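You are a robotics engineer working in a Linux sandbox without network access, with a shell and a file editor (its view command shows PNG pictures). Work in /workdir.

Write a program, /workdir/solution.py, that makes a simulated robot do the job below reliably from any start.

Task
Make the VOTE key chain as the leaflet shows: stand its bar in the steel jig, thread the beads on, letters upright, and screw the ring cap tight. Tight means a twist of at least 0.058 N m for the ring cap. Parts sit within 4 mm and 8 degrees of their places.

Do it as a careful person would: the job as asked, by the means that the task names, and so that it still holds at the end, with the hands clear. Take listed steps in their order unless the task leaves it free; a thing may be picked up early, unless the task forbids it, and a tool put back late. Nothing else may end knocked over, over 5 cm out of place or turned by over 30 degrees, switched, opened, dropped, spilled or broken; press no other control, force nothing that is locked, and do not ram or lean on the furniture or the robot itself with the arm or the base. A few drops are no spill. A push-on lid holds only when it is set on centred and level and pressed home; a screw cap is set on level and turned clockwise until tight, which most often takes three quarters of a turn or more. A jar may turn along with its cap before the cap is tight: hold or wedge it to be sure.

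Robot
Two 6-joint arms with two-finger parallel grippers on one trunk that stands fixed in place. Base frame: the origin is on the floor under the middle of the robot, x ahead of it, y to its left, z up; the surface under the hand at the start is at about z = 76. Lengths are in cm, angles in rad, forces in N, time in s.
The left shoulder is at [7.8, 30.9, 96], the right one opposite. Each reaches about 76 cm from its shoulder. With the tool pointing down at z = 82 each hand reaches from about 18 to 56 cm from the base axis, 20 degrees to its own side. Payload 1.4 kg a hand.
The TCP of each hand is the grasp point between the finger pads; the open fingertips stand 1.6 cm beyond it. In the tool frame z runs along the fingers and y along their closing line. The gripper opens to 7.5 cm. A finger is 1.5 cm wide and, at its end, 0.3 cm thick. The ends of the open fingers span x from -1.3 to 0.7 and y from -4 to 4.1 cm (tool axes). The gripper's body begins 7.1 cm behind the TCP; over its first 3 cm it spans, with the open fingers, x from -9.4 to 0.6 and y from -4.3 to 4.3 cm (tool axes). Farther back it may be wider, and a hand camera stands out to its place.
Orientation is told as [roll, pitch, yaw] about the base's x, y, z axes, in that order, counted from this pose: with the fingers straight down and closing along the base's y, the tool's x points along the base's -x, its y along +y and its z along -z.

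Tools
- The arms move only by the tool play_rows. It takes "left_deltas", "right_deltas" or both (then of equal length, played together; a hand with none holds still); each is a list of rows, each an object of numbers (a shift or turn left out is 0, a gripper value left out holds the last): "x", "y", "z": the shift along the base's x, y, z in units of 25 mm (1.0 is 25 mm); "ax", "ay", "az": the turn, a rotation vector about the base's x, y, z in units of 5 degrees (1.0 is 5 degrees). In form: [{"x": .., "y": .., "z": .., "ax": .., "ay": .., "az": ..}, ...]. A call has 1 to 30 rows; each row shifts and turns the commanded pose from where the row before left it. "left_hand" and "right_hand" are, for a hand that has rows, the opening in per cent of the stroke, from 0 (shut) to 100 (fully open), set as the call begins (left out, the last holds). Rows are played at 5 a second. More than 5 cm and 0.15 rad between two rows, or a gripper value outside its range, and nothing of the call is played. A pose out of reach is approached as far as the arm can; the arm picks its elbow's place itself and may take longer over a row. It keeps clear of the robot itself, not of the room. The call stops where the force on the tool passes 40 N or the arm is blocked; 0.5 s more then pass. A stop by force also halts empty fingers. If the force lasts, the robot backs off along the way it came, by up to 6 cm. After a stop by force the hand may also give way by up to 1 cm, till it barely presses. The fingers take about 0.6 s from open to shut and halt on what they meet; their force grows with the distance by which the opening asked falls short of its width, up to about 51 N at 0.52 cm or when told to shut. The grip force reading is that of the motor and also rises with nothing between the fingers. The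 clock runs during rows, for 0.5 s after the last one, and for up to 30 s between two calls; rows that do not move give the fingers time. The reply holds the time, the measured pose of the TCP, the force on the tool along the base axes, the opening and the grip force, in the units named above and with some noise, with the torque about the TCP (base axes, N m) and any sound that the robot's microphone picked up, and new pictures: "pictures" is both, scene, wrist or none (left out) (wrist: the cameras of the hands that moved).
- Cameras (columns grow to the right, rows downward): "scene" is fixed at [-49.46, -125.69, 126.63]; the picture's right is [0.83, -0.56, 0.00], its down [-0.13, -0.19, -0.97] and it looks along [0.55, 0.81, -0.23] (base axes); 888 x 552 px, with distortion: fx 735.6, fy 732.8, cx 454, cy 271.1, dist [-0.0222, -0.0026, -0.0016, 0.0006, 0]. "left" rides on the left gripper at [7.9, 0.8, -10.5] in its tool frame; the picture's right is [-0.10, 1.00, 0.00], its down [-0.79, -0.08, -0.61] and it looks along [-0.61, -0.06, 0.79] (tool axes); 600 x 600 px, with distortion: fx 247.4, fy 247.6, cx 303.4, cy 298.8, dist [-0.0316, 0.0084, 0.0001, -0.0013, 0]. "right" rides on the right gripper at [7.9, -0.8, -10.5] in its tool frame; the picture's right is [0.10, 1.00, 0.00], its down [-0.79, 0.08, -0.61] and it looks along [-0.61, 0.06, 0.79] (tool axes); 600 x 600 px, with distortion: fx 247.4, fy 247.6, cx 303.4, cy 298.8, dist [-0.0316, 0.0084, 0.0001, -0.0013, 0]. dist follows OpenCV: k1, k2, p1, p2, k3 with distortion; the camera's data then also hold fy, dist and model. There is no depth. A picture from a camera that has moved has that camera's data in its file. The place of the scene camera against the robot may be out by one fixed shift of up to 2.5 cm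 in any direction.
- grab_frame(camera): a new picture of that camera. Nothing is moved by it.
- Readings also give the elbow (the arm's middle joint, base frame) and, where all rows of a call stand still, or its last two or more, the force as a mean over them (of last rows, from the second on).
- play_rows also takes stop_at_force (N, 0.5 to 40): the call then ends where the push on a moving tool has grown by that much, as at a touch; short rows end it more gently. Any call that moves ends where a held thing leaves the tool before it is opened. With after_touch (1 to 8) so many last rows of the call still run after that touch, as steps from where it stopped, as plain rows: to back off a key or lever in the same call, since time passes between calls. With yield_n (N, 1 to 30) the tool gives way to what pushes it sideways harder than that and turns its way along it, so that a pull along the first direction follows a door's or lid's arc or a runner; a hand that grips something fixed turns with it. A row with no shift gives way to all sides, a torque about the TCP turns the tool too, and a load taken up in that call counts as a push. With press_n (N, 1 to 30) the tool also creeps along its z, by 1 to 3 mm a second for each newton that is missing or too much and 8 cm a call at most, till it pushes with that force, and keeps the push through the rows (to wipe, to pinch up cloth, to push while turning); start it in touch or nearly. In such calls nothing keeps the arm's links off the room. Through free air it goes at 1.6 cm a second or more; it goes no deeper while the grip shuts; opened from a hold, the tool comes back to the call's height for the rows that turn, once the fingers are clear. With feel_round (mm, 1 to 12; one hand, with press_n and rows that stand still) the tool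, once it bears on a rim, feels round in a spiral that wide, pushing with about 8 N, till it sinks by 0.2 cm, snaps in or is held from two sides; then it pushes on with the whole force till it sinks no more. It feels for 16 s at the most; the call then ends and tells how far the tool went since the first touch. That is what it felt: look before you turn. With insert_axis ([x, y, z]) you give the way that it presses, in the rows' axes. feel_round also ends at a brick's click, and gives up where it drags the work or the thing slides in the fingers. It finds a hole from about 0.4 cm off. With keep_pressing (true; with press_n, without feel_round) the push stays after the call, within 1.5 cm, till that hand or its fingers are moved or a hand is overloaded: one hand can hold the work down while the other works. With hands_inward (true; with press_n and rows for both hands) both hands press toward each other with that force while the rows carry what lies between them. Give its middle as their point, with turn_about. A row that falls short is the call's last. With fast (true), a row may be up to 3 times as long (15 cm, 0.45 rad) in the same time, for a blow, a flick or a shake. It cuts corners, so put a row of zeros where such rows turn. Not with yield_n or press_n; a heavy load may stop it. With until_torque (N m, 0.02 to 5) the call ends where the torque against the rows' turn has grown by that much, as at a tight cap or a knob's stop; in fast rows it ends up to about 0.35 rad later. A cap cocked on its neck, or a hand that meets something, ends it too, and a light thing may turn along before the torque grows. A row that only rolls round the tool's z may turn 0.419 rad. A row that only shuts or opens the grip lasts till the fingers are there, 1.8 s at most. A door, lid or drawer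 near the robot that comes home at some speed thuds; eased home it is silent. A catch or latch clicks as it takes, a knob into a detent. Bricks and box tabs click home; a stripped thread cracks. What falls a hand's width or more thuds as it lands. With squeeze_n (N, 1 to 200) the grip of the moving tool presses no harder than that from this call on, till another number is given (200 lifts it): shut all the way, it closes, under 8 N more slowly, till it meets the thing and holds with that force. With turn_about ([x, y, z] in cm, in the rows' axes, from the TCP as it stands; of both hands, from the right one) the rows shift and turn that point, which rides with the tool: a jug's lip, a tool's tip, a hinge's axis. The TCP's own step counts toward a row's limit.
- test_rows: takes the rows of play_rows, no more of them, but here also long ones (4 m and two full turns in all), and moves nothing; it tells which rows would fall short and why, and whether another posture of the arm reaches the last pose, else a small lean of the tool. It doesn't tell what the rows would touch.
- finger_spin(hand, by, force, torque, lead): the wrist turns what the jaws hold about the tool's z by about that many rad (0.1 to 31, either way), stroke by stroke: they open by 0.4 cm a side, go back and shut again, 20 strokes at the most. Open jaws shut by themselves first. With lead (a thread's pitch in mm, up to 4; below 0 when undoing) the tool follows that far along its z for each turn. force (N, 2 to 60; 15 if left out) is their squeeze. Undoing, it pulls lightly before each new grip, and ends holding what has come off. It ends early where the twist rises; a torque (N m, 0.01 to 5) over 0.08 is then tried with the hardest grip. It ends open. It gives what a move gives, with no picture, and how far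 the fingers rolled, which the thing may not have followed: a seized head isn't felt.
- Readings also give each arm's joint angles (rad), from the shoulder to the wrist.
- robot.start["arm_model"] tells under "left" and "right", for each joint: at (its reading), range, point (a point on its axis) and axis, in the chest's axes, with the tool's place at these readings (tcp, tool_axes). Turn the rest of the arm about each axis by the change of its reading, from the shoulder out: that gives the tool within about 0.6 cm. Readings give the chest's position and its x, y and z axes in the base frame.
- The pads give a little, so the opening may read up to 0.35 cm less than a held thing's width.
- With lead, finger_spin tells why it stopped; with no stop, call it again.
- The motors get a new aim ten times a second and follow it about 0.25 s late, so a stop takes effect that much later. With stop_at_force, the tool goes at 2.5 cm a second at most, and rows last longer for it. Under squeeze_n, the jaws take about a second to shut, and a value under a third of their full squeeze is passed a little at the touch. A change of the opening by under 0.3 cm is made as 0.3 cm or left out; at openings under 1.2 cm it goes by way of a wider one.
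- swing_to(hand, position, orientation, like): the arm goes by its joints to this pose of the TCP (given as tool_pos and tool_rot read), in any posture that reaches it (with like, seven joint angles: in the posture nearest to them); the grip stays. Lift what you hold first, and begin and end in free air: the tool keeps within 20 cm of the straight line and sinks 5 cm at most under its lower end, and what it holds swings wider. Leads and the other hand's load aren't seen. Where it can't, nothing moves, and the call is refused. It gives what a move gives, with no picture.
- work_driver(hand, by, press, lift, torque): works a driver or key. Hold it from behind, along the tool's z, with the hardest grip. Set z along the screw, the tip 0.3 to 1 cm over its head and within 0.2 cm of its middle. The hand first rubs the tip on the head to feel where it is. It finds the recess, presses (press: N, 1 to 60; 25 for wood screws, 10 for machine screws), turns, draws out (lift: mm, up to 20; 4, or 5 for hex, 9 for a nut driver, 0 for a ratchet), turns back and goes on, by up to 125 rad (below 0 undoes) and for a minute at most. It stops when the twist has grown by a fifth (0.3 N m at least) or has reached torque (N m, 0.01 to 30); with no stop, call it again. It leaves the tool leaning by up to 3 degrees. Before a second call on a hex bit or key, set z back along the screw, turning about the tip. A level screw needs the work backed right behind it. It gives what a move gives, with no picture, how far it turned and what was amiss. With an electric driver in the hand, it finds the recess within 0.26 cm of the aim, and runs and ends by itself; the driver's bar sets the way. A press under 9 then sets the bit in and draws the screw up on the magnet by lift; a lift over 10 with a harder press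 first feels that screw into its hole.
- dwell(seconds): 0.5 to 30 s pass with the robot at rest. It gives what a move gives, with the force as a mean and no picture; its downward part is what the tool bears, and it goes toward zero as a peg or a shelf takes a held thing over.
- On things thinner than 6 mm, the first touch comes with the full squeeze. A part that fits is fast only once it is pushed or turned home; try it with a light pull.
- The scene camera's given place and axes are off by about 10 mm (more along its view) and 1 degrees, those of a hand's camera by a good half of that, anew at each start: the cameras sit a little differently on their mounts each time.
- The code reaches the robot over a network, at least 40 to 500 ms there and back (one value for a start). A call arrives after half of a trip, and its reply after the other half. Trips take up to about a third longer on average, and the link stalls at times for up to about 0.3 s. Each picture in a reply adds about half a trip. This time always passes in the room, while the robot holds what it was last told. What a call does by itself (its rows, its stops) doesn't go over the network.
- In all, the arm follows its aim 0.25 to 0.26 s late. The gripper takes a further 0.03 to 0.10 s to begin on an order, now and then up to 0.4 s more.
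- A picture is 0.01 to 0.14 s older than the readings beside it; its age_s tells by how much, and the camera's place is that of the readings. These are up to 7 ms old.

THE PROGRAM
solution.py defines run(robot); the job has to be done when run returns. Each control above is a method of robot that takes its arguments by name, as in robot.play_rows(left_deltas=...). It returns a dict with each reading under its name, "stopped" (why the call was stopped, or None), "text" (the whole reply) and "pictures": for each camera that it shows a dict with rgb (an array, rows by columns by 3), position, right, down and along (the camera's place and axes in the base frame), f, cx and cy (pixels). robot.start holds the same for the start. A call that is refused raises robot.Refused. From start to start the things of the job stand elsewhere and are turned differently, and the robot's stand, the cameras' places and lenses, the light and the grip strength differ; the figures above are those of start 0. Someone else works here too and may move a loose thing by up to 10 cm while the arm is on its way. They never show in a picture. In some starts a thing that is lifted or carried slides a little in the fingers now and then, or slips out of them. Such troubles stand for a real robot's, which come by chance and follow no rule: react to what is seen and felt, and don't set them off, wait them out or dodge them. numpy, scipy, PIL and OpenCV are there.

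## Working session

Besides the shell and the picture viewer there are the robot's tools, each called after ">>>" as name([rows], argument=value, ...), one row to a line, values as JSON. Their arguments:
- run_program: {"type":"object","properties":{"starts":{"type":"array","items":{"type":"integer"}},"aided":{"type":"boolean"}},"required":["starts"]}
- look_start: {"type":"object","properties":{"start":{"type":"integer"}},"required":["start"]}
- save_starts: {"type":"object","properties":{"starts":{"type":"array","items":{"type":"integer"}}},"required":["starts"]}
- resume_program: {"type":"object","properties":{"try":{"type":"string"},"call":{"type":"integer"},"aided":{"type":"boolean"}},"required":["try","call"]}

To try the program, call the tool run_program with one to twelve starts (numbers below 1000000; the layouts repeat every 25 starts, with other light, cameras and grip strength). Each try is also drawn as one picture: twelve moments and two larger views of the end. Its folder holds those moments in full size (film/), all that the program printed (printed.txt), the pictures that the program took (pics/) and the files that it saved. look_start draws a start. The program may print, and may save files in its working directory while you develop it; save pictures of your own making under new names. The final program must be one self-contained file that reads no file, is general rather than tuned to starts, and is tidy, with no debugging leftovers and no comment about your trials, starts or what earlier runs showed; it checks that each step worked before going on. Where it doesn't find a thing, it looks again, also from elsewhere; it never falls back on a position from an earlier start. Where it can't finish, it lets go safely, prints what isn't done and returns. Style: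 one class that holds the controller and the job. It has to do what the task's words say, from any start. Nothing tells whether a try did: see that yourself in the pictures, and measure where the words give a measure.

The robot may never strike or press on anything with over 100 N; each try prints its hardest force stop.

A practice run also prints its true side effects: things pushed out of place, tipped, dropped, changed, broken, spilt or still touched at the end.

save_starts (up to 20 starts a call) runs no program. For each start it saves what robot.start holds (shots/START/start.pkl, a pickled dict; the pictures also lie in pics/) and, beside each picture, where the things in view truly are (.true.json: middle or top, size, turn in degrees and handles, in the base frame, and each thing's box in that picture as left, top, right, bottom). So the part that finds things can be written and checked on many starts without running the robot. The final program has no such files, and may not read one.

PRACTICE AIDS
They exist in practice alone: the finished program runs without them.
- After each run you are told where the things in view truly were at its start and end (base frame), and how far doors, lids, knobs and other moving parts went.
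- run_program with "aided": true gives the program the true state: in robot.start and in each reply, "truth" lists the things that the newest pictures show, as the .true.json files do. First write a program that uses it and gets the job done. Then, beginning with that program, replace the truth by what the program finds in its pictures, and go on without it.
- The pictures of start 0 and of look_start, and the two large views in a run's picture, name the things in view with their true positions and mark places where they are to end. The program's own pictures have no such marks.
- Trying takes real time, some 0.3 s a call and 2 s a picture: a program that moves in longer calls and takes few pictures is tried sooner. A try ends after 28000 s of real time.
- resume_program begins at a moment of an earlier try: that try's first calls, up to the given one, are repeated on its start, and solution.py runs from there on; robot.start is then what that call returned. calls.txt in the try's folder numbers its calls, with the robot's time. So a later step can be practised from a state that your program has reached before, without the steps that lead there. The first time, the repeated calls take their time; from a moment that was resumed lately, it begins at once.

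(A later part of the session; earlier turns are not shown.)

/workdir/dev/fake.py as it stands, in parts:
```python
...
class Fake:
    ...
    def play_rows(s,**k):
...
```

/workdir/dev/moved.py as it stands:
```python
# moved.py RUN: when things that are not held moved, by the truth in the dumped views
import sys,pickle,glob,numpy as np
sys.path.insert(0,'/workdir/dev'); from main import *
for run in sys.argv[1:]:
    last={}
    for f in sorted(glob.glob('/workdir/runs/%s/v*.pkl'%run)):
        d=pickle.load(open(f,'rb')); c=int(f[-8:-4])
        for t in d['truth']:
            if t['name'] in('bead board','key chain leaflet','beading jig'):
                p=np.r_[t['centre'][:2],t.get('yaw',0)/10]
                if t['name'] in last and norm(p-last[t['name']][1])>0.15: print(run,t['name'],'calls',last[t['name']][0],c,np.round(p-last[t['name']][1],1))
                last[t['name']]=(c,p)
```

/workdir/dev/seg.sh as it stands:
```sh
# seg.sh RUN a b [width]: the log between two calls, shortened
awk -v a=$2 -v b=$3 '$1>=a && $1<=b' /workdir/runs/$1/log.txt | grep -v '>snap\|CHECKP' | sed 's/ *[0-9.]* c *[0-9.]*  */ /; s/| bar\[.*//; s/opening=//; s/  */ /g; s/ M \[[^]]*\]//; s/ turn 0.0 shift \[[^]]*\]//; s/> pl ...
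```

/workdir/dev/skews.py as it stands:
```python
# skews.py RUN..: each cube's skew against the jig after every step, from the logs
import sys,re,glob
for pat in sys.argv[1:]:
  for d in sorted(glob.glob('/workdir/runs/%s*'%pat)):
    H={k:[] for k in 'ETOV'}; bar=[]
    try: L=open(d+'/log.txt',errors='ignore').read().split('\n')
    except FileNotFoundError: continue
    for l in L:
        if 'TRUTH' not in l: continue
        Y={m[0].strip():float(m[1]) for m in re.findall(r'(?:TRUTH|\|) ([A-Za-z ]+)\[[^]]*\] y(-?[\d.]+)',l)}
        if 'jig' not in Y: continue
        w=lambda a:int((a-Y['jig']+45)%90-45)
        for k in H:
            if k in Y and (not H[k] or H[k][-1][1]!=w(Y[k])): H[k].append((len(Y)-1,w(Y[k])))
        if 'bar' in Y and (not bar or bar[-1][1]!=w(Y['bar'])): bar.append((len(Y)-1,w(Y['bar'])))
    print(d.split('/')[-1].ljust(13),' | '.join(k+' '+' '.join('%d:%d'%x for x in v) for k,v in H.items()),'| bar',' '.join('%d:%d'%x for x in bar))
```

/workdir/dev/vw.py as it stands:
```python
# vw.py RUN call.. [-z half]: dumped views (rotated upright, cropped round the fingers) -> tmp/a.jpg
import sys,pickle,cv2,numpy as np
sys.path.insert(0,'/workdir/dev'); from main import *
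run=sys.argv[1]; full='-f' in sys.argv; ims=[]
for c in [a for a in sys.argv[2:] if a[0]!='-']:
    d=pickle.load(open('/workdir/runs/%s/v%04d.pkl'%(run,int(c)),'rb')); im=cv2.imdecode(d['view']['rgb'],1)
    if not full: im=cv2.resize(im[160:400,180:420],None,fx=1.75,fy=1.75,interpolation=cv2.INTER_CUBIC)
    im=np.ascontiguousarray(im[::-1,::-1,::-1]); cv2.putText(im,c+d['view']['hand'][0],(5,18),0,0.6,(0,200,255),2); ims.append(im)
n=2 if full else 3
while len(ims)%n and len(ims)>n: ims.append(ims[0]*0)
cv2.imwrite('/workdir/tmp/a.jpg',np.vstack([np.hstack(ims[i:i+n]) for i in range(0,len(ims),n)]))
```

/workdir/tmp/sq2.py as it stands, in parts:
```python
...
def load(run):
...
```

```bash
cd /workdir
python3 dev/skews.py 048; grep -a '!!' runs/048_*/log.txt | cut -c1-200; bash dev/seg.sh 048_start116 85 200 200 | grep -v 'fit ov' | head -120
```

```text
048_start110  E 3:5 8:2 | T 4:3 8:0 | O 5:3 8:0 | V 6:4 8:0 | bar 1:0 8:-2
048_start111  E 3:4 5:3 8:2 | T 4:4 5:3 6:4 8:3 8:2 | O 5:4 8:2 | V 6:4 8:2 | bar 1:1 2:0 7:1 8:-1
048_start113  E 3:3 4:4 8:0 | T 4:3 5:4 8:1 | O 5:4 8:0 | V 6:4 8:0 | bar 1:-1 2:0 8:-1
048_start114  E 3:3 8:2 | T 4:3 | O 5:2 | V 6:3 8:2 | bar 1:0 8:-1
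048_start115  E 3:2 8:3 8:0 | T 4:0 8:1 8:-2 | O 5:1 8:-2 | V 6:0 8:1 8:-3 | bar 1:-2 2:-1 8:0 8:-1
048_start116  E 3:4 | T 4:4 | O 5:3 | V 6:4 | bar 1:0
048_start117  E 3:2 8:1 | T 4:3 8:2 | O 5:3 6:2 8:1 | V 6:2 8:0 | bar 1:0 8:-1
048_start118  E 3:1 8:-3 | T 4:-1 8:-5 | O 5:1 6:0 8:-4 | V 6:1 8:-5 | bar 1:-1 3:0 8:-1
runs/048_start116/log.txt:  91  223.8 c102.5    !! RuntimeError('the first round could not be taken where it was') @ thread>fetch>pick>take_hold
runs/048_start116/log.txt: 310  709.3 c200.9    !! RuntimeError("the E won't go into place") @ thread>feed
runs/048_start116/log.txt: 592 1295.5 c291.3    !! RuntimeError('no way to take the last round') @ thread>fetch>plan
runs/048_start116/log.txt: 745 1636.1 c345.9    !! RuntimeError('the last round is not to be found') @ thread>fetch
runs/048_start116/log.txt: 884 1933.8 c397.5    !! RuntimeError('the last round is not to be found') @ thread>fetch
runs/048_start116/log.txt:1023 2237.5 c455.3    !! RuntimeError('the last round is not to be found') @ thread>fetch
 85 r 9 p [ 43.56 -21.36 84.28] tr [0 0 0] F [ 4. 0.9 -0.7] w 1.29 0.1 
 87 check_seated bar ({hand=right},{hand=left})
 87 TRUTH jig[ 45.9 -17.9 77.1] y-61.0 t0 err[ 0.3 -0.7 0. ] dyaw-0 tilt0 
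 87 square_up (bar)
 87 TRUTH jig[ 45.9 -17.9 77.1] y-61.0 t0 err[ 0.3 -0.7 0. ] dyaw-0 tilt0 
 87 thread first round
 87 fetch first round list144 92.30
 87 plan first round list144 92.30 set True
 87 = plan {key=(right,(waist,30)) grasp={key=(waist,30) 3.00 cost=0.00} to=[[ 44.73 -18.27 80.15] z[ 0. -0. 1.]] final=True}
 87 pick first round right {key=(waist,30) 3.00 cost=0.00}
 87 take_hold first round right {key=(waist,30) 3.00 cost=0.00} 4.50 35.00
 87 park left
 88 l 22 p [31.01 42.53 97.37] tr [-2 0 -1] F [2.1 0. 0.2] w 7.5 0.1 
 89 r 19 {'right_hand': 40.0} p [41.01 0.69 83.64] tr [ 1 2 -2] F [-0.3 -0.9 0.6] w 2.99 0.1 
 89 close_in first round right [[40.33 0.3 78.5 ] z[-0.45 0.55 -0.71]]
 89 confirm first round right 0.70
 90 = confirm False
 90 truth first round[40.9 19.5 76.7] y-114.0 t0 err[ 2. -183.2 8.5] dyaw-27 tilt0 
 90 = close_in False
 91 r 1 p [41.15 0.66 83.58] tr [ 0 1 -2] F [-5.1 -1.5 0.4] w 2.99 0.1 
 91 !! RuntimeError('the first round could not be taken where it was') @ thread>fetch>pick>take_hold
 91 recover
 91 survey
 91 scan
 119 = scan list14
 119 take_in list14 list12
 119 map_bench
 119 identify list14 ([47.5 -4.26 78.3 ]) 0.30 (bar)
 119 = identify ()
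 119 close_views
 139 park left
 162 = close_views list21
 162 take_in list21 list9
 162 BOARD s=0.29 [ 0.1 -0.02 -0.01 -0.02 -0.05 0.04] [0.26 0.22 0.13 0.1 0.3 0.1 0.28 0.12 0.31 0.51 0.3 0.4 0.45 0.35 0.46 0.21]
 162 map_bench
 162 identify list35 ([47.48 -4.3 78.3 ]) 0.30 (bar)
 162 = identify ()
 162 check_seated bar () 0.20
 166 park right
 170 look_for list7 (list14,list35)
 170 identify list35 list7 0.42
 170 recognise (round,O,cap,E) list6 [39.86 0.87 77.55]
 170 = recognise {kind=cap place=[39.86 0.87 77.55] score=0.17}
 170 recognise (round,O,cap,E) list6 [39.65 19.3 76.8 ]
 170 = recognise {kind=round place=[39.65 19.3 76.8 ] score=0.48}
 170 recognise (round,O,cap,E) list6 [50.83 2.01 76.76]
 170 = recognise {kind=cap place=[50.83 2.01 76.76] score=0.48}
 170 recognise (V) list6 [38.98 6.02 77.28]
 170 = recognise {kind=V place=[38.98 6.02 77.28] score=0.53}
 170 recognise (E) list6 [39.15 -7.96 76.93]
 170 = recognise {kind=E place=[39.15 -7.96 76.93] score=0.47}
 170 recognise (round,O) list6 [46.39 12.51 77.66]
 170 = recognise {kind=O place=[46.39 12.51 77.66] score=0.57}
 170 recognise (T) list6 [42.16 15.56 77.67]
 170 = recognise {kind=T place=[42.16 15.56 77.67] score=0.60}
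 170 = identify ({kind=cap place=[39.86 0.87 77.55] score=0.17})
 170 identify list35 list16 0.42
 170 recognise (round) list6 [40.8 17.1 76.8]
 170 = recognise {kind=round place=[40.8 17.1 76.8] score=0.22}
 170 recognise (round) list6 [48.6 17.1 76.8]
 170 = recognise {kind=round place=[48.6 17.1 76.8] score=0.17}
 170 recognise (round) list6 [48. -6.3 76.8]
 170 = recognise {kind=round place=[48. -6.3 76.8] score=0.14}
 170 recognise (round) list6 [42.6 17.3 76.8]
 170 = recognise {kind=round place=[42.6 17.3 76.8] score=0.15}
 170 = identify list4
 170 identify list35 list4 0.42
 170 recognise (round) list6 [51. 9.9 76.8]
 170 = recognise {kind=round place=[51. 9.9 76.8] score=0.08}
 170 = identify ({kind=round place=[51. 9.9 76.8] score=0.08})
 176 identify ({hand=left},{hand=left},{hand=left}) ([40.8 17.1 76.8]) 0.35
 176 recognise (round) ({hand=left},{hand=left},{hand=left}) [40.8 17.1 76.8]
 176 = recognise {kind=round place=[40.8 17.1 76.8] score=0.20}
 176 = identify ({kind=round place=[40.8 17.1 76.8] score=0.20})
 176 = look_for list7
 176 check_seated first round () 0.33
 180 park left
 190 = check_seated False
```

```bash
cd /workdir; bash dev/seg.sh 048_start116 190 312 200 | grep -v 'fit ov\|recognise (' | head -150
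```

```text
 190 = check_seated False
 214 park right
 227 park left
 234 look_for () (list21)
 234 identify list21 () 0.42
 234 = identify ()
 234 identify list21 list12 0.42
 234 = recognise {kind=round place=[40.8 17.1 76.8] score=0.13}
 234 = identify ({kind=round place=[40.8 17.1 76.8] score=0.13})
 234 = look_for ({kind=round place=[40.8 17.1 76.8] score=0.13})
 234 ERR mm bar [ 0 -1 0] jig [ 0 -1 0] first round [-1 2 1] cap [0 1 1] V [0 1 0] E [-1 0 1] O [0 0 1] T [0 1 1] last round [ 10 -20 1]
 234 square_up (bar)
 234 TRUTH jig[ 45.9 -17.9 77.1] y-61.0 t0 err[ 0.2 -1.2 0. ] dyaw1 tilt0 
 234 thread first round
 234 fetch first round list144 92.30
 234 plan first round list144 92.30 set True
 234 = plan {key=(right,(waist,29)) grasp={key=(waist,29) 3.00 cost=0.00} to=[[ 44.76 -18.41 81.65] z[ 0. -0. 1.]] final=True}
 234 pick first round right {key=(waist,29) 3.00 cost=0.00}
 234 take_hold first round right {key=(waist,29) 3.00 cost=0.00} 4.50 35.00
 235 r 30 {'right_hand': 40.0} p [40.05 19.26 83.27] tr [0 2 0] F [-3.7 -4.6 0.4] w 2.99 0.1 
 236 r 4 {'right_hand': 40.0} p [40.05 19.27 83.27] tr [0 2 0] F [-2.9 -4.8 -0.4] w 2.99 0.1 
 236 close_in first round right [[39.69 18.67 77.86] z[-0.01 0.61 -0.79]]
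 236 confirm first round right 0.70
 237 truth first round[40.9 19.5 76.7] y-114.0 t0 err[-0.6 1.8 1.2] dyaw25 tilt0 
 238 r 4 p [39.98 19.27 80.8 ] tr [ 1 2 -1] F [ 0.2 -0.2 1.3] w 2.99 0.0 
 238 confirm first round right
 239 truth first round[40.9 19.5 76.7] y-114.0 t0 err[-0.6 1.8 1.2] dyaw25 tilt0 
 240 r 7 p [40.04 19.46 78.74] tr [ 1 2 -1] F [-1. -1.6 0.6] w 2.99 0.1 
 240 confirm first round right 0.25
 241 truth first round[40.9 19.5 76.7] y-114.0 t0 err[-0.6 1.8 1.2] dyaw25 tilt0 
 241 = close_in True
 242 r 1 {'squeeze_n': 5.0, 'right_hand': 0.0} p [40.08 19.6 78.74] tr [ 0 1 -1] F [-4.6 -5.7 1.5] w 1.72 7.1 
 243 r 1 {'squeeze_n': 35.0, 'right_hand': 0.0} p [39.97 19.68 78.77] tr [ 1 0 -1] F [2.7 3.5 2. ] w 1.68 33.7 
 244 r 7 p [40.02 19.7 81.24] tr [0 1 5] F [ 0.5 -0.6 -1.1] w 1.68 33.8 
 244 see_load right
 245 = see_load {hand=right}
 245 truth first round[40.9 19.7 79. ] y-115.0 t1 err[-0.5 0.7 3.6] dyaw25 tilt1 
 245 = fetch (right,[[ 44.76 -18.41 81.65] z[ 0. -0. 1.]])
 245 feed right [[ 44.76 -18.41 90.3 ] z[ 0. -0. 1.]] [[ 44.76 -18.41 81.65] z[ 0. -0. 1.]] {} 1.10 0.60 0.14
 246 r 16 p [ 44.95 -17.98 93.72] tr [ 2 1 -1] F [3.2 0.9 0.6] w 1.68 33.0 
 246 post_observer right [ 44.76 -18.41 90.6 ] ([[ 44.31 -18.56 91.29] z[ 0.58 0.18 -0.79]],[[ 44.31 -18.56 93.29] z[ 0.58 0.18 -0.79]],[[ 44.31 -18.56 82.64] z[ 0.58 0.18 -0.79]])
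 247 l 25 p [46.68 -8.73 96.99] tr [ 0 0 -3] F [-4.9 3.9 -1.7] w 7.5 0.0 
 248 r 4 p [ 45.1 -17.85 92.71] tr [ 1 0 -2] F [-0.1 0.2 1.5] w 1.68 32.7 
 248 sight_load right {} True
 248 see_load right
 249 = see_load {hand=right}
 249 truth first round[ 45.8 -18. 91.2] y173.0 t0 err[-0.1 0.3 1. ] dyaw25 tilt0 
 250 truth first round[ 45.8 -18. 91.2] y173.0 t0 err[ 0.7 -1. -0.7] dyaw25 tilt0 
 251 r 11 p [ 45.11 -17.77 90.83] tr [ 1 0 -2] F [-0.1 -0.3 1.7] w 1.68 33.4 
 251 pushes_aside right {} True
 253 = pushes_aside False
 254 r 19 {'stop_at_force': 20.0} p [ 45.11 -17.77 83.13] tr [ 1 0 -1] F [-0.7 0.1 2.4] w 1.68 33.7 
 254 leave right True
 254 let_go right [[ 44.76 -18.41 79.9 ] z[0. 0. 1.]]
 255 r 1 {'right_hand': 36.0} p [ 45.21 -17.75 83.17] tr [ 0 0 -1] F [-2.7 -1. 1.8] w 2.69 0.0 
 255 withdraw right
 256 r 9 p [ 42.63 -18.54 85.85] tr [-1 0 0] F [ 3.4 1.7 -1.5] w 2.69 0.3 
 258 check_seated first round ({hand=right},{hand=left})
 258 TRUTH jig[ 45.9 -17.9 77.1] y-61.0 t0 err[ 0.2 -1.2 0. ] dyaw1 tilt0 
 258 square_up (first round)
 258 TRUTH jig[ 45.9 -17.9 77.1] y-61.0 t0 err[ 0.2 -1.2 0. ] dyaw1 tilt0 
 258 thread E
 258 fetch E list12 92.45
 258 plan E list12 92.45 set True
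 258 = plan {key=(right,(letters,29)) grasp={key=(letters,29) 2.90 cost=0.00} to=[[ 44.76 -18.41 81.7 ] z[ 0. -0. 1.]] final=True}
 258 pick E right {key=(letters,29) 2.90 cost=0.00}
 258 take_hold E right {key=(letters,29) 2.90 cost=0.00} 4.50 35.00
 258 park left
 259 l 21 p [30.65 42.47 96.99] tr [1 1 1] F [2.5 1. 1.5] w 7.5 0.0 
 260 r 8 {'right_hand': 38.67} p [39.04 -7.37 83.04] tr [ 2 3 -1] F [-3.8 -0.9 0.8] w 2.98 0.0 
 260 close_in E right [[38.59 -8.22 77.9 ] z[ 0.56 0.23 -0.79]]
 260 confirm E right 0.70
 261 truth E[40.4 -7.6 76.8] y-157.0 t0 err[-0.7 0.1 1.3] dyaw-1 tilt0 
 262 r 4 p [39.33 -7.57 80.43] tr [ 1 2 -1] F [-2.2 -0.6 1.6] w 2.98 0.2 
 262 confirm E right
 263 truth E[40.4 -7.6 76.8] y-157.0 t0 err[-0.7 0.1 1.3] dyaw-1 tilt0 
 264 r 7 p [39.29 -7.39 78.31] tr [ 2 2 -1] F [0.3 0.5 2. ] w 2.98 0.0 
 264 confirm E right 0.25
 265 truth E[40.4 -7.6 76.8] y-157.0 t0 err[-0.7 0.1 1.3] dyaw-1 tilt0 
 266 r 4 p [39.29 -7.25 78.19] tr [2 2 0] F [-1.1 -1.1 2.2] w 2.98 0.1 
 266 confirm E right 0.25
 267 truth E[40.4 -7.6 76.8] y-157.0 t0 err[-0.7 0.1 1.3] dyaw-1 tilt0 
 268 r 4 p [39.31 -7.11 78.28] tr [ 2 1 -1] F [0.1 0.3 1.4] w 2.98 0.0 
 268 confirm E right 0.25
 269 truth E[40.4 -7.6 76.8] y-157.0 t0 err[-0.7 0.1 1.3] dyaw-1 tilt0 
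 269 = close_in True
 270 r 1 {'squeeze_n': 5.0, 'right_hand': 0.0} p [39.42 -7.15 78.3 ] tr [ 1 2 -1] F [-0.6 -0.7 1.4] w 1.68 6.6 
 271 r 1 {'squeeze_n': 35.0, 'right_hand': 0.0} p [39.43 -7.15 78.3 ] tr [ 1 2 -1] F [ 0.3 -0.8 0.1] w 1.65 32.3 
 272 r 7 p [39.49 -7.11 81.12] tr [1 1 1] F [-1.1 -0.6 -2.1] w 1.65 32.9 
 272 see_load right
 273 = see_load {hand=right}
 273 truth E[40.4 -7.5 79.6] y-158.0 t0 err[ 0. -0.2 1.8] dyaw-0 tilt0 
 273 = fetch (right,[[ 44.76 -18.41 81.7 ] z[ 0. -0. 1.]])
 273 feed right [[ 44.76 -18.41 90.45] z[ 0. -0. 1.]] [[ 44.76 -18.41 81.7 ] z[ 0. -0. 1.]] {} 1.10 0.60 0.14
 274 r 10 p [ 45.42 -18.32 93.8 ] tr [-3 2 0] F [-3. -0.2 -1.6] w 1.65 32.8 
 274 post_observer right [ 44.76 -18.41 90.6 ] ([[ 44.31 -18.69 91.41] z[ 0.51 0.33 -0.79]],[[ 44.31 -18.69 93.41] z[ 0.51 0.33 -0.79]],[[ 44.31 -18.69 82.66] z[ 0.51 0.33 -0.79]])
 275 l 21 p [44.23 -8.86 96.77] tr [-1 0 1] F [-3.2 4. -2.3] w 7.5 0.0 
 276 r 4 p [ 45.16 -18.32 92.82] tr [ 0 2 -2] F [ 0.2 -0.4 1.7] w 1.65 32.4 
 276 sight_load right {} True
 276 see_load right
 277 = see_load {hand=right}
 277 truth E[ 45.9 -18.3 91.3] y-148.0 t0 err[0.2 0.5 1.4] dyaw-0 tilt0 
 278 truth E[ 45.9 -18.3 91.3] y-148.0 t0 err[-0.1 0.2 0.3] dyaw-0 tilt0 
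 279 r 6 p [ 45.1 -18. 92.83] tr [ 1 1 -2] F [ 0.5 -1.3 1.7] w 1.65 32.5 
 279 sight_load right {} True
 279 see_load right
 280 = see_load {hand=right}
 280 truth E[ 45.8 -18. 91.3] y-148.0 t0 err[0.6 0.1 0.4] dyaw0 tilt0 
 281 truth E[ 45.8 -18. 91.3] y-148.0 t0 err[ 0.8 -1.7 -0.4] dyaw0 tilt0 
 282 r 6 p [ 45.08 -17.87 92.86] tr [ 1 1 -2] F [ 0. -0.4 1.4] w 1.65 32.8 
 282 sight_load right {} True
 282 see_load right
 283 = see_load {hand=right}
 283 truth E[ 45.8 -17.9 91.3] y-148.0 t0 err[ 0.4 -1.3 -0.2] dyaw0 tilt0 
 284 truth E[ 45.8 -17.8 91.3] y-148.0 t0 err[ 0.9 -3.8 0.8] dyaw0 tilt0 
 285 r 5 p [ 45.08 -17.7 92.8 ] tr [ 1 1 -2] F [-0.4 -0.2 1.7] w 1.65 32.8 
 285 sight_load right {} True
 285 see_load right
 286 = see_load {hand=right}
 286 truth E[ 45.8 -17.7 91.3] y-148.0 t0 err[ 0.7 -2.8 0.2] dyaw0 tilt0 
 287 truth E[ 45.8 -17.7 91.2] y-148.0 t0 err[ 0.9 -3. -0.4] dyaw0 tilt0 
 288 r 11 p [ 46.06 -17.46 91.81] tr [ -8 -1 -11] F [-0.1 0.1 6.8] w 1.65 32.5 
 289 r 11 p [ 45.22 -17.72 92.97] tr [ 0 1 -3] F [0. 0.7 0.7] w 1.65 32.9 
 289 sight_load right {} True
 289 see_load right
 290 = see_load {hand=right}
 290 truth E[ 45.9 -17.6 91.4] y-148.0 t0 err[ 1.3 -4.3 -0.9] dyaw0 tilt0 
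 291 truth E[ 45.9 -17.6 91.4] y-148.0 t0 err[ 0.9 -3.6 -3.2] dyaw0 tilt0 
 292 r 11 p [ 45.8 -17.67 91.87] tr [-6 0 -9] F [-1.5 -0.3 4. ] w 1.65 32.9 
 293 r 12 p [ 44.8 -18. 93. ] tr [ 1 1 -1] F [1.7 0.6 1.4] w 1.65 33.0 
 293 sight_load right {} True
 293 see_load right
 294 = see_load {hand=right}
 294 truth E[ 45.4 -17.8 91.5] y-148.0 t0 err[ 1.7 -4.3 -3.6] dyaw0 tilt0 
 295 truth E[ 45.4 -17.8 91.5] y-148.0 t0 err[ 1. -3.4 -1.5] dyaw0 tilt0 
 296 r 5 p [ 45.03 -18.02 93.02] tr [ 0 1 -3] F [-0.1 0.1 0.6] w 1.65 33.0 
 296 sight_load right {} True
 296 see_load right
 297 = see_load {hand=right}
 297 truth E[ 45.7 -17.8 91.5] y-148.0 t0 err[ 0.3 -3.7 -1.6] dyaw-0 tilt0 
 298 truth E[ 45.7 -17.8 91.5] y-148.0 t0 err[-0. -1.9 -1.8] dyaw-0 tilt0 
 299 r 6 p [ 45.01 -18.35 92.96] tr [ 1 2 -2] F [0. 0.1 1.6] w 1.65 32.7 
 299 sight_load right {} True
 299 see_load right
 300 = see_load {hand=right}
 300 truth E[ 45.6 -18.1 91.5] y-148.0 t0 err[ 0.9 -2.2 -2.2] dyaw-0 tilt0 
 301 truth E[ 45.6 -18.1 91.5] y-148.0 t0 err[ 1.2 -3.9 -2.2] dyaw-0 tilt0 
 302 r 6 p [ 44.91 -18.13 93. ] tr [ 1 2 -3] F [-1.2 -0.9 1.5] w 1.65 32.4 
 302 sight_load right {} True
 302 see_load right
```

```bash
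cd /workdir; cat > tmp/rounds.py <<'E'
import sys,pickle,glob,numpy as np
sys.path.insert(0,'/workdir/dev'); from main import *
run=sys.argv[1]; last=None
for f in sorted(glob.glob('/workdir/runs/%s/v0*.pkl'%run)):
    d=pickle.load(open(f,'rb')); r=[tuple(t['centre']) for t in d['truth'] if t['name']=='round bead']
    if r!=last: print(f[-8:-4],d['view']['hand'][0],r)
    last=r
E
./py tmp/rounds.py 048_start116 | head -70; grep -a 'heard' runs/048_start116/log.txt | cut -c1-200; sed -n '/ERR mm/p' runs/048_start116/log.txt | cut -c1-220
```

```text
0066 r [(40.9, 19.5, 76.7), (41.1, 1.2, 77.5)]
0074 r [(40.9, 19.5, 76.7), (90.8, 50.0, 0.8)]
0245 r [(40.9, 19.7, 79.0), (90.8, 50.0, 0.8)]
0249 r [(45.8, -18.0, 91.2), (90.8, 50.0, 0.8)]
0252 r [(45.8, -17.9, 89.3), (90.8, 50.0, 0.8)]
0257 r [(46.0, -17.9, 79.9), (90.8, 50.0, 0.8)]
0290 r [(45.9, -17.9, 79.9), (90.8, 50.0, 0.8)]
0307 r [(46.0, -17.9, 79.9), (90.8, 50.0, 0.8)]
0452 r [(45.9, -17.9, 79.9), (90.8, 50.0, 0.8)]
  71  169.9 c 84.0          > play r 1 {'squeeze_n': 5.0, 'right_hand': 0.0} p [48.1  -3.66 84.68] tr [ 0  0 -2] F [0.1 0.7 1.4] M [-0.03  0.06  0.  ] w 0.32 7.6  ['heard: thud, thud']
  64  127.9 c 81.6  ERR mm jig [ 0 -1  0] bar [0 0 0] first round [0 0 0] last round [0 1 1] cap [1 0 0] V [0 1 0] E [ 0 -1  1] O [0 0 1] T [0 1 1]
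 234  565.0 c180.0  ERR mm bar [ 0 -1  0] jig [ 0 -1  0] first round [-1  2  1] cap [0 1 1] V [0 1 0] E [-1  0  1] O [0 0 1] T [0 1 1] last round [ 10 -20   1]
 449 1004.2 c260.6  ERR mm bar [0 0 0] first round [0 0 0] E [ 3 -3 -9] jig [0 0 0] cap [0 0 1] V [ 0  1 -1] O [0 0 0] T [0 1 0] last round [  8 -22 -27]
 739 1621.0 c344.2  ERR mm bar [ 2 -1  0] first round [ 2 -1  0] V [ 2 -1  1] O [2 0 1] T [ 2 -1  1] E [ 2 -1  0] jig [ 2 -1  0] cap [ 3  1 -1]
 878 1917.0 c396.1  ERR mm bar [ 2 -1  0] first round [ 2 -1  0] V [ 2 -1  1] O [2 0 1] T [ 2 -1  1] E [ 2 -1  0] jig [ 2 -1  0] cap [1 0 1]
1017 2221.7 c453.6  ERR mm bar [ 2 -1  0] first round [ 2 -1  0] V [ 2 -1  1] O [2 0 1] T [ 2 -1  1] E [ 2 -1  0] jig [ 2 -1  0] cap [1 1 1]
```

```bash
cd /workdir; bash dev/seg.sh 048_start116 64 76 220; cat > tmp/tr.py <<'E'
import sys,pickle,glob,numpy as np
sys.path.insert(0,'/workdir/dev'); from main import *
run=sys.argv[1]
for c in range(int(sys.argv[2]),int(sys.argv[3])+1):
    try: d=pickle.load(open('/workdir/runs/%s/v%04d.pkl'%(run,c),'rb'))
    except FileNotFoundError: continue
    print(c,[(t['name'][:9],t['centre']) for t in d['truth'] if 'bead' in t['name'] or 'cap' in t['name'] or 'bar' in t['name']])
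E
./py tmp/tr.py 048_start116 64 76; ./py dev/vw.py 048_start116 66 68 70 74 -f
```

```text
 64 = close_views list21
 64 take_in list21 list9
 64 BOARD s=0.27 [-0.04 0.03 -0.04 0.01 -0.01 0. ] [0.15 0.16 0.25 0.25 0.1 0.07 0.22 0.49 0.3 0.17 0.38 0.46 0.41 0.38 0.25 0.42]
 64 map_bench
 64 identify list35 ([47.34 -4.1 78.3 ]) 0.30 (bar)
 64 recognise (bar) list6 [47.34 -4.1 78.3 ]
 64 = recognise {kind=bar place=[47.34 -4.1 78.3 ] score=0.48}
 64 = identify ()
 64 look_for () (list14,list35)
 64 identify list35 () 0.42
 64 = identify ()
 64 identify list35 list21 0.42
 64 recognise (round,O,cap,E) list6 [39.95 0.9 77.6 ]
 64 = recognise {kind=round place=[39.95 0.9 77.6 ] score=0.47}
 64 recognise (round,O,cap,E) list6 [39.55 19.3 76.8 ]
 64 = recognise {kind=round place=[39.55 19.3 76.8 ] score=0.48}
 64 recognise (O,cap,E) list6 [49.35 0.9 76.8 ]
 64 = recognise {kind=cap place=[49.35 0.9 76.8 ] score=0.52}
 64 recognise (V) list6 [38.95 5.9 77.6 ]
 64 = recognise {kind=V place=[38.95 5.9 77.6 ] score=0.50}
 64 recognise (E) list6 [39.15 -7.9 76.8 ]
 64 = recognise {kind=E place=[39.15 -7.9 76.8 ] score=0.47}
 64 recognise (O) list6 [46.15 12.5 77.6 ]
 64 = recognise {kind=O place=[46.15 12.5 77.6 ] score=0.54}
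 64 recognise (T) list6 [42.35 15.5 77.6 ]
 64 = recognise {kind=T place=[42.35 15.5 77.6 ] score=0.61}
 64 = identify ()
 64 = look_for ()
 64 ERR mm jig [ 0 -1 0] bar [0 0 0] first round [0 0 0] last round [0 1 1] cap [1 0 0] V [0 1 0] E [ 0 -1 1] O [0 0 1] T [0 1 1]
 64 square_up ()
 64 TRUTH jig[ 45.9 -17.9 77.1] y-61.0 t0 err[ 0.3 -0.7 0. ] dyaw-0 tilt0
 64 stand_bar
 64 fetch bar list4 80.20
 64 plan bar list4 80.20 set True
 64 = plan {key=(right,(shaft,28,2)) grasp={key=(shaft,28,2) 2.00 cost=0.00} to=[[ 44.73 -18.27 76.8 ] z[-0. 0. 1.]] final=True}
 64 pick bar right {key=(shaft,28,2) 2.00 cost=0.00}
 64 take_hold bar right {key=(shaft,28,2) 2.00 cost=0.00} 8.00 35.00
 65 r 10 {'right_hand': 26.67} p [48.28 -3.38 92.76] tr [-2 -1 -1] F [-4.9 -1.8 -0.7] w 2.02 0.0 
 65 close_in bar right [[47.16 -4.24 84.19] z[ 0.43 0.25 -0.87]]
 65 confirm bar right 0.70
 66 fit ov1 bar_model(1.2,) r s=0.49 rda [-1.17 -1.14 -0.21]
 66 truth bar[48.6 -3.8 83.2] y-90.0 t0 err[-0.1 -0.1 -0.4] dyaw-0 tilt0 | 
 67 r 9 p [48.11 -3.51 86.76] tr [ 0 -1 -2] F [0.9 0. 1.8] w 2.02 0.1 
 67 confirm bar right
 68 fit ov2 bar_model(1.2,) r s=0.64 rda [-0.31 0.49 0.16]
 68 truth bar[48.6 -3.8 83.2] y-90.0 t0 err[-0.1 -0.1 -0.4] dyaw-0 tilt0 | 
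 69 r 7 p [48.09 -3.69 84.7 ] tr [ 0 0 -2] F [-0.3 0.6 1.3] w 2.02 0.2 
 69 confirm bar right 0.25
 70 fit ov3 bar_model(1.2,) r s=0.67 rda [-0.37 -0.24 -0.09]
 70 truth bar[48.6 -3.8 83.2] y-90.0 t0 err[-0.1 -0.1 -0.4] dyaw-0 tilt0 | 
 70 = close_in True
 71 r 1 {'squeeze_n': 5.0, 'right_hand': 0.0} p [48.1 -3.66 84.68] tr [ 0 0 -2] F [0.1 0.7 1.4] w 0.32 7.6 ['heard: thud, thud']
 72 r 1 {'squeeze_n': 35.0, 'right_hand': 0.0} p [48.1 -3.66 84.67] tr [ 0 0 -2] F [0.2 0.3 2. ] w 0.31 32.1 
 73 r 7 p [48.2 -3.77 87.45] tr [-1 0 1] F [ 0.1 0.2 -1.9] w 0.31 32.2 
 73 see_load right
 74 fit ov4 bar_model(0.0,) r s=0.46 rda [-0.36 0.83 -0.03]
 74 = see_load {hand=right}
 74 truth bar[48.7 -3.9 85.9] y-90.0 t1 err[-0. -0.4 1.1] dyaw-0 tilt1 | 
 74 = fetch (right,[[ 44.73 -18.27 76.8 ] z[-0. 0. 1.]])
 74 feed right [[ 44.73 -18.27 78.2 ] z[-0. 0. 1.]] [[ 44.73 -18.27 76.8 ] z[-0. 0. 1.]] {} 1.40 0.90 0.07
 75 r 6 p [ 45.69 -18.23 87.93] tr [-1 0 0] F [3.8 0.4 0.1] w 0.31 32.4 
 75 post_observer right [ 44.73 -18.27 79.2 ] ([[ 44.57 -18.49 85.63] z[ 0.26 0.43 -0.87]],[[ 44.57 -18.49 87.63] z[ 0.26 0.43 -0.87]],[[ 44.57 -18.49 84.23] z[ 0.26 0.43 -0.87]])
 76 l 22 p [40.92 -9.8 88.56] tr [ 2 0 -1] F [-2.4 2.2 0.6] w 7.5 0.1 
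66 [('beading j', [45.9, -17.9, 77.1]), ('key chain', [48.6, -3.8, 83.2]), ('round bea', [40.9, 19.5, 76.7]), ('gold e be', [40.4, -7.6, 76.8]), ('red t bea', [43.4, 15.8, 77.6]), ('silver o ', [47.6, 12.8, 77.6]), ('blue v be', [40.2, 6.2, 77.3]), ('round bea', [41.1, 1.2, 77.5]), ('ring cap', [50.8, 1.5, 77.0]), ('bead boar', [46.0, 6.0, 77.0])]
68 [('beading j', [45.9, -17.9, 77.1]), ('key chain', [48.6, -3.8, 83.2]), ('round bea', [40.9, 19.5, 76.7]), ('gold e be', [40.4, -7.6, 76.8]), ('red t bea', [43.4, 15.8, 77.6]), ('silver o ', [47.6, 12.8, 77.6]), ('blue v be', [40.2, 6.2, 77.3]), ('round bea', [41.1, 1.2, 77.5]), ('ring cap', [50.8, 1.5, 77.0]), ('bead boar', [46.0, 6.0, 77.0])]
70 [('beading j', [45.9, -17.9, 77.1]), ('key chain', [48.6, -3.8, 83.2]), ('round bea', [40.9, 19.5, 76.7]), ('gold e be', [40.4, -7.6, 76.8]), ('red t bea', [43.4, 15.8, 77.6]), ('silver o ', [47.6, 12.8, 77.6]), ('blue v be', [40.2, 6.2, 77.3]), ('round bea', [41.1, 1.2, 77.5]), ('ring cap', [50.8, 1.5, 77.0]), ('bead boar', [46.0, 6.0, 77.0])]
74 [('beading j', [45.9, -17.9, 77.1]), ('key chain', [48.7, -3.9, 85.9]), ('round bea', [40.9, 19.5, 76.7]), ('gold e be', [40.4, -7.6, 76.8]), ('red t bea', [43.4, 15.7, 77.6]), ('silver o ', [47.6, 12.8, 77.6]), ('blue v be', [40.2, 6.2, 77.3]), ('round bea', [90.8, 50.0, 0.8]), ('ring cap', [50.8, 1.4, 77.0]), ('bead boar', [46.1, 5.8, 77.0])]
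```

View /workdir/tmp/a.jpg

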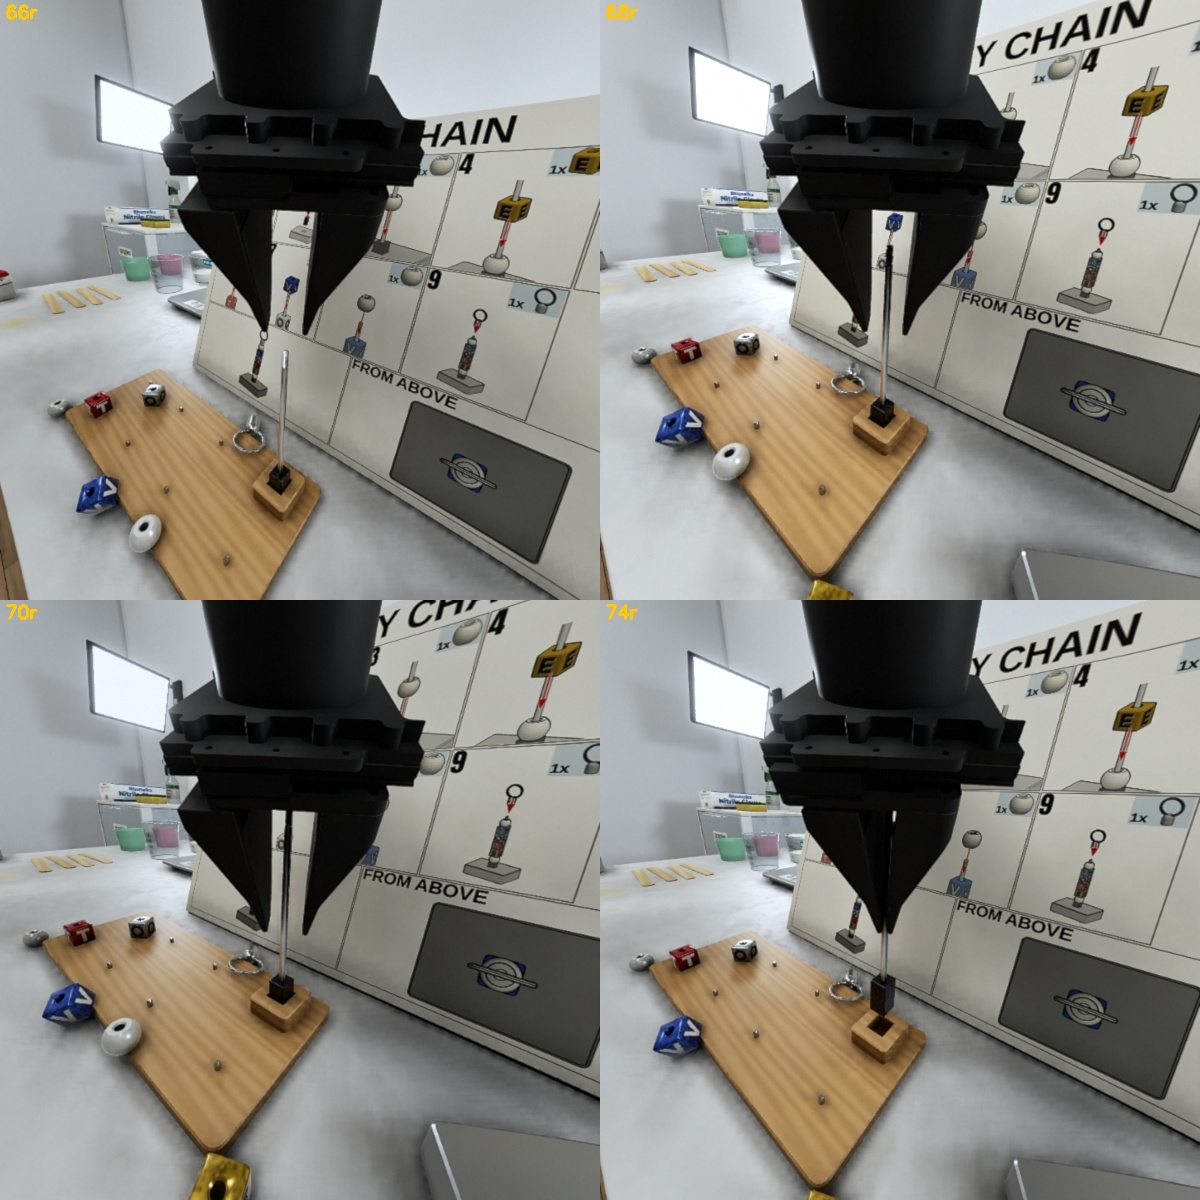

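```bash
cd /workdir; sed -n 66,76p runs/048_start116/calls.txt | cut -c1-200; ./py dev/moved.py 048 2>&1 | cut -c1-220 | head -30; cat > solution.py <<'E'
import numpy as np
def run(robot):
    def show(tag):
        r=robot.grab_frame(camera='right')
        print(tag,r['time_s'],r['right_width'],[(t['name'][:9],t['centre'],t.get('yaw'),t.get('tilt')) for t in r['truth'] if t['name'] in('round bead','bead board','key chain bar')])
    show('before')
    r=robot.play_rows(right_deltas=[{}],right_hand=0.0,squeeze_n=5.0); print([l for l in r['text'].split('\n') if 'hear' in l])
    show('after')
E
```

```text
66 161.4 s grab_frame
67 164.2 s play_rows
68 164.5 s grab_frame
69 166.9 s play_rows
70 167.2 s grab_frame
71 169.9 s play_rows
72 171.4 s play_rows
73 173.6 s play_rows
74 173.8 s grab_frame
75 176.2 s play_rows
76 181.6 s play_rows
```

>>> resume_program(try="048_start116", call=70, aided=true)

```text
start 116: the program crashed; ended at 168 s after 1 calls; force stops 0; side effects: none; picture: runs/049_start116/film.png
truly, at the start (base frame, cm): beading jig middle [45.9, -17.9, 77.1], turned -61.0 degrees; key chain bar middle [48.6, -3.8, 83.2], turned -90.0 degrees; round bead middle [40.9, 19.5, 76.7], turned -114.0 degrees; gold e bead middle [40.4, -7.6, 76.8], turned -157.0 degrees; red t bead middle [43.4, 15.8, 77.6], turned -85.0 degrees; silver o bead middle [47.6, 12.8, 77.6], turned 36.0 degrees; blue v bead middle [40.2, 6.2, 77.3], turned 58.0 degrees; round bead middle [41.1, 1.2, 77.5], turned -50.0 degrees; ring cap middle [50.8, 1.5, 77.0], turned -57.0 degrees; bead board middle [46.0, 6.0, 77.0], turned -90.0 degrees; key chain leaflet middle [61.0, -5.0, 90.5], turned -90.0 degrees; kitchen scale tare button middle [65.9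, 26.5, 77.9], slid to -0.0 (shut 0.0, open 0.2)
truly, at the end (base frame, cm): beading jig middle [45.9, -17.9, 77.1], turned -61.0 degrees; key chain bar middle [48.6, -3.8, 83.2], turned -90.0 degrees; round bead middle [40.9, 19.5, 76.7], turned -114.0 degrees; gold e bead middle [40.4, -7.6, 76.8], turned -157.0 degrees; red t bead middle [43.4, 15.8, 77.6], turned -85.0 degrees; silver o bead middle [47.6, 12.8, 77.6], turned 36.0 degrees; blue v bead middle [40.2, 6.2, 77.3], turned 58.0 degrees; round bead middle [41.1, 1.2, 77.5], turned -50.0 degrees; ring cap middle [50.8, 1.5, 77.0], turned -57.0 degrees; key chain leaflet middle [61.0, -5.0, 90.5], turned -90.0 degrees; bead board middle [46.0, 6.0, 77.0], turned -90.0 degrees; letter mould right edge middle [74.4, -1.8, 76.5], turned to 0.0 degrees (shut 0.0, open 80.0); letter mould middle [74.5, 5.0, 76.5], turned -90.0 degrees; letter mould left edge middle [74.3, 11.6, 76.5], turned to 0.0 degrees (shut 0.0, open 80.0); stir stick middle [48.4, 58.2, 76.1], turned -94.0 degrees; stir stick middle [51.6, 59.0, 76.1], turned -89.0 degrees
truly, parts that move: kitchen scale tare button slides from 0 (shut) to 2 (open) mm: -0 at the start, -0 to -0 on the way, -0 at the end; letter mould left edge turns from 0 (shut) to 80 (open) degrees: 0 at the start, 0 to 0 on the way, 0 at the end; letter mould right edge turns from 0 (shut) to 80 (open) degrees: 0 at the start, 0 to 0 on the way, 0 at the end
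Traceback (most recent call last):
  File "solution.py", line 6, in run
    show('before')
    ~~~~^^^^^^^^^^
  File "solution.py", line 5, in show
    print(tag,r['time_s'],r['right_width'],[(t['name'][:9],t['centre'],t.get('yaw'),t.get('tilt')) for t in r['truth'] if t['name'] in('round bead','bead board','key chain bar')])
              ~^^^^^^^^^^
KeyError: 'time_s'
```

```bash
cd /workdir; cat dev/moved.py; cat > solution.py <<'E'
import numpy as np
def run(robot):
    def show(tag):
        r=robot.grab_frame(camera='right')
        print(tag,[(t['name'][:9],t['centre'],t.get('yaw'),t.get('tilt')) for t in r['truth'] if t['name'] in('round bead','bead board','key chain bar')])
    r=robot.play_rows(right_deltas=[{}],right_hand=0.0,squeeze_n=5.0); print([l for l in r['text'].split('\n') if 'hear' in l])
    show('after')
E
```

```text
# moved.py RUN: when things that are not held moved, by the truth in the dumped views
import sys,pickle,glob,numpy as np
sys.path.insert(0,'/workdir/dev'); from main import *
for run in sys.argv[1:]:
    last={}
    for f in sorted(glob.glob('/workdir/runs/%s/v*.pkl'%run)):
        d=pickle.load(open(f,'rb')); c=int(f[-8:-4])
        for t in d['truth']:
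            if t['name'] in('bead board','key chain leaflet','beading jig'):
                p=np.r_[t['centre'][:2],t.get('yaw',0)/10]
                if t['name'] in last and norm(p-last[t['name']][1])>0.15: print(run,t['name'],'calls',last[t['name']][0],c,np.round(p-last[t['name']][1],1))
                last[t['name']]=(c,p)
```

>>> resume_program(try="048_start116", call=70, aided=true)

```text
start 116: the program ran to its end; ended at 170 s after 2 calls; force stops 0; side effects: kc bead r1 on the floor; kc bar is still touched; picture: runs/050_start116/film.png
truly, at the start (base frame, cm): beading jig middle [45.9, -17.9, 77.1], turned -61.0 degrees; key chain bar middle [48.6, -3.8, 83.2], turned -90.0 degrees; round bead middle [40.9, 19.5, 76.7], turned -114.0 degrees; gold e bead middle [40.4, -7.6, 76.8], turned -157.0 degrees; red t bead middle [43.4, 15.8, 77.6], turned -85.0 degrees; silver o bead middle [47.6, 12.8, 77.6], turned 36.0 degrees; blue v bead middle [40.2, 6.2, 77.3], turned 58.0 degrees; round bead middle [41.1, 1.2, 77.5], turned -50.0 degrees; ring cap middle [50.8, 1.5, 77.0], turned -57.0 degrees; bead board middle [46.0, 6.0, 77.0], turned -90.0 degrees; key chain leaflet middle [61.0, -5.0, 90.5], turned -90.0 degrees; kitchen scale tare button middle [65.9, 26.5, 77.9], slid to -0.0 (shut 0.0, open 0.2)
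truly, at the end (base frame, cm): beading jig middle [45.9, -17.9, 77.1], turned -61.0 degrees; key chain bar middle [48.6, -3.9, 83.2], turned -90.0 degrees; round bead middle [40.9, 19.5, 76.7], turned -114.0 degrees; gold e bead middle [40.4, -7.6, 76.8], turned -157.0 degrees; red t bead middle [43.4, 15.7, 77.6], turned -85.0 degrees; silver o bead middle [47.6, 12.8, 77.6], turned 36.0 degrees; blue v bead middle [40.2, 6.2, 77.3], turned 58.0 degrees; round bead middle [78.2, 32.4, 0.9], turned -27.0 degrees; ring cap middle [50.8, 1.4, 77.0], turned -56.0 degrees; key chain leaflet middle [61.0, -5.0, 90.5], turned -90.0 degrees; bead board middle [46.1, 5.8, 77.0], turned -90.0 degrees; letter mould right edge middle [74.4, -1.8, 76.5], turned to 0.0 degrees (shut 0.0, open 80.0); letter mould middle [74.5, 5.0, 76.5], turned -90.0 degrees; letter mould left edge middle [74.3, 11.6, 76.5], turned to 0.0 degrees (shut 0.0, open 80.0); stir stick middle [48.4, 58.2, 76.1], turned -94.0 degrees; stir stick middle [51.6, 59.0, 76.1], turned -89.0 degrees
truly, parts that move: kitchen scale tare button slides from 0 (shut) to 2 (open) mm: -0 at the start, -0 to -0 on the way, -0 at the end; letter mould right edge turns from 0 (shut) to 80 (open) degrees: 0 at the start, 0 to 0 on the way, 0 at the end; letter mould left edge turns from 0 (shut) to 80 (open) degrees: 0 at the start, 0 to 0 on the way, 0 at the end
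['heard: thud, thud']
after [('key chain', [48.6, -3.9, 83.2], -90.0, 0), ('round bea', [40.9, 19.5, 76.7], -114.0, 0), ('round bea', [67.2, 22.2, 1.2], 15.0, 147), ('bead boar', [46.1, 5.8, 77.0], -90.0, 0)]
```

```bash
cd /workdir; cat > solution.py <<'E'
import numpy as np
def run(robot):
    def show(tag,r0):
        r=robot.grab_frame(camera='right')
        print(tag,r0['time_s'],r0['right_width'],r0['right_finger_force'],r0['right_tool_pos'],[l for l in r0['text'].split('\n') if 'hear' in l],[(t['name'][:5],t['centre'],t.get('tilt')) for t in r['truth'] if t['name'] in('round bead','bead board','key chain bar') and t['centre'][1]<15])
    for w in (1.2,0.75,0.42,0.1):
        show(w,robot.play_rows(right_deltas=[{}],right_hand=w*100/7.5))
    show('sq',robot.play_rows(right_deltas=[{}],right_hand=0.0,squeeze_n=35.0))
E
```

```text
(no output)
```

>>> resume_program(try="048_start116", call=70, aided=true)

```text
start 116: the program ran to its end; ended at 176 s after 10 calls; force stops 0; side effects: kc bar is still touched; picture: runs/051_start116/film.png
truly, at the start (base frame, cm): beading jig middle [45.9, -17.9, 77.1], turned -61.0 degrees; key chain bar middle [48.6, -3.8, 83.2], turned -90.0 degrees; round bead middle [40.9, 19.5, 76.7], turned -114.0 degrees; gold e bead middle [40.4, -7.6, 76.8], turned -157.0 degrees; red t bead middle [43.4, 15.8, 77.6], turned -85.0 degrees; silver o bead middle [47.6, 12.8, 77.6], turned 36.0 degrees; blue v bead middle [40.2, 6.2, 77.3], turned 58.0 degrees; round bead middle [41.1, 1.2, 77.5], turned -50.0 degrees; ring cap middle [50.8, 1.5, 77.0], turned -57.0 degrees; bead board middle [46.0, 6.0, 77.0], turned -90.0 degrees; key chain leaflet middle [61.0, -5.0, 90.5], turned -90.0 degrees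; kitchen scale tare button middle [65.9, 26.5, 77.9], slid to -0.0 (shut 0.0, open 0.2)
truly, at the end (base frame, cm): beading jig middle [45.9, -17.9, 77.1], turned -61.0 degrees; key chain bar middle [48.7, -3.9, 83.2], turned -90.0 degrees; round bead middle [40.9, 19.5, 76.7], turned -114.0 degrees; gold e bead middle [40.4, -7.6, 76.8], turned -157.0 degrees; red t bead middle [43.4, 15.7, 77.6], turned -85.0 degrees; silver o bead middle [47.6, 12.7, 77.6], turned 36.0 degrees; blue v bead middle [40.2, 6.2, 77.3], turned 58.0 degrees; round bead middle [39.8, -2.4, 76.8], turned 109.0 degrees; ring cap middle [50.9, 1.4, 77.0], turned -55.0 degrees; key chain leaflet middle [61.0, -5.0, 90.5], turned -90.0 degrees; bead board middle [46.1, 5.8, 77.0], turned -90.0 degrees; letter mould right edge middle [74.4, -1.8, 76.5], turned to 0.0 degrees (shut 0.0, open 80.0); letter mould middle [74.5, 5.0, 76.5], turned -90.0 degrees; letter mould left edge middle [74.3, 11.6, 76.5], turned to 0.0 degrees (shut 0.0, open 80.0); stir stick middle [48.4, 58.2, 76.1], turned -94.0 degrees; stir stick middle [51.6, 59.0, 76.1], turned -89.0 degrees
truly, parts that move: kitchen scale tare button slides from 0 (shut) to 2 (open) mm: -0 at the start, -0 to -0 on the way, -0 at the end; letter mould right edge turns from 0 (shut) to 80 (open) degrees: 0 at the start, 0 to 0 on the way, 0 at the end; letter mould left edge turns from 0 (shut) to 80 (open) degrees: 0 at the start, 0 to 0 on the way, 0 at the end
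1.2 168.5 1.22 0.1 [48.14, -3.69, 84.66] [] [('key c', [48.6, -3.8, 83.2], 0), ('round', [41.1, 1.2, 77.5], 0), ('bead ', [46.0, 6.0, 77.0], 0)]
0.75 170.1 0.66 0.1 [48.14, -3.69, 84.65] [] [('key c', [48.6, -3.9, 83.2], 0), ('round', [41.1, 1.2, 77.5], 0), ('bead ', [46.0, 6.0, 77.0], 0)]
0.42 172.1 0.51 0.1 [48.13, -3.7, 84.64] [] [('key c', [48.6, -3.9, 83.2], 1), ('round', [41.1, 1.2, 77.5], 0), ('bead ', [46.0, 6.0, 77.0], 0)]
0.1 173.5 0.31 57.8 [48.12, -3.68, 84.63] [] [('key c', [48.6, -4.0, 83.2], 1), ('round', [39.8, -2.4, 76.8], 99), ('bead ', [46.1, 5.8, 77.0], 0)]
sq 175.4 0.31 34.8 [48.13, -3.65, 84.63] [] [('key c', [48.7, -3.9, 83.2], 1), ('round', [39.8, -2.4, 76.8], 102), ('bead ', [46.1, 5.8, 77.0], 0)]
```

```bash
cd /workdir; sed -i 's/for w in (1.2,0.75,0.42,0.1):/for w in (0.75,0.33):/' solution.py; grep -n 'SHAFT' dev/p2.py | head -3
```

```text
10:FOOT, BAR_LENGTH, SHAFT = (1.2, 1.2, 2.4), 12.8, 0.2
162:    rows = rod_edges(eye, covered + 0.2, BAR_LENGTH - 0.15, SHAFT, 0.4)
163:    tip = circle((BAR_LENGTH - SHAFT) * UP, eye - BAR_LENGTH * UP, SHAFT, 12, 0.0, 2.0)
```

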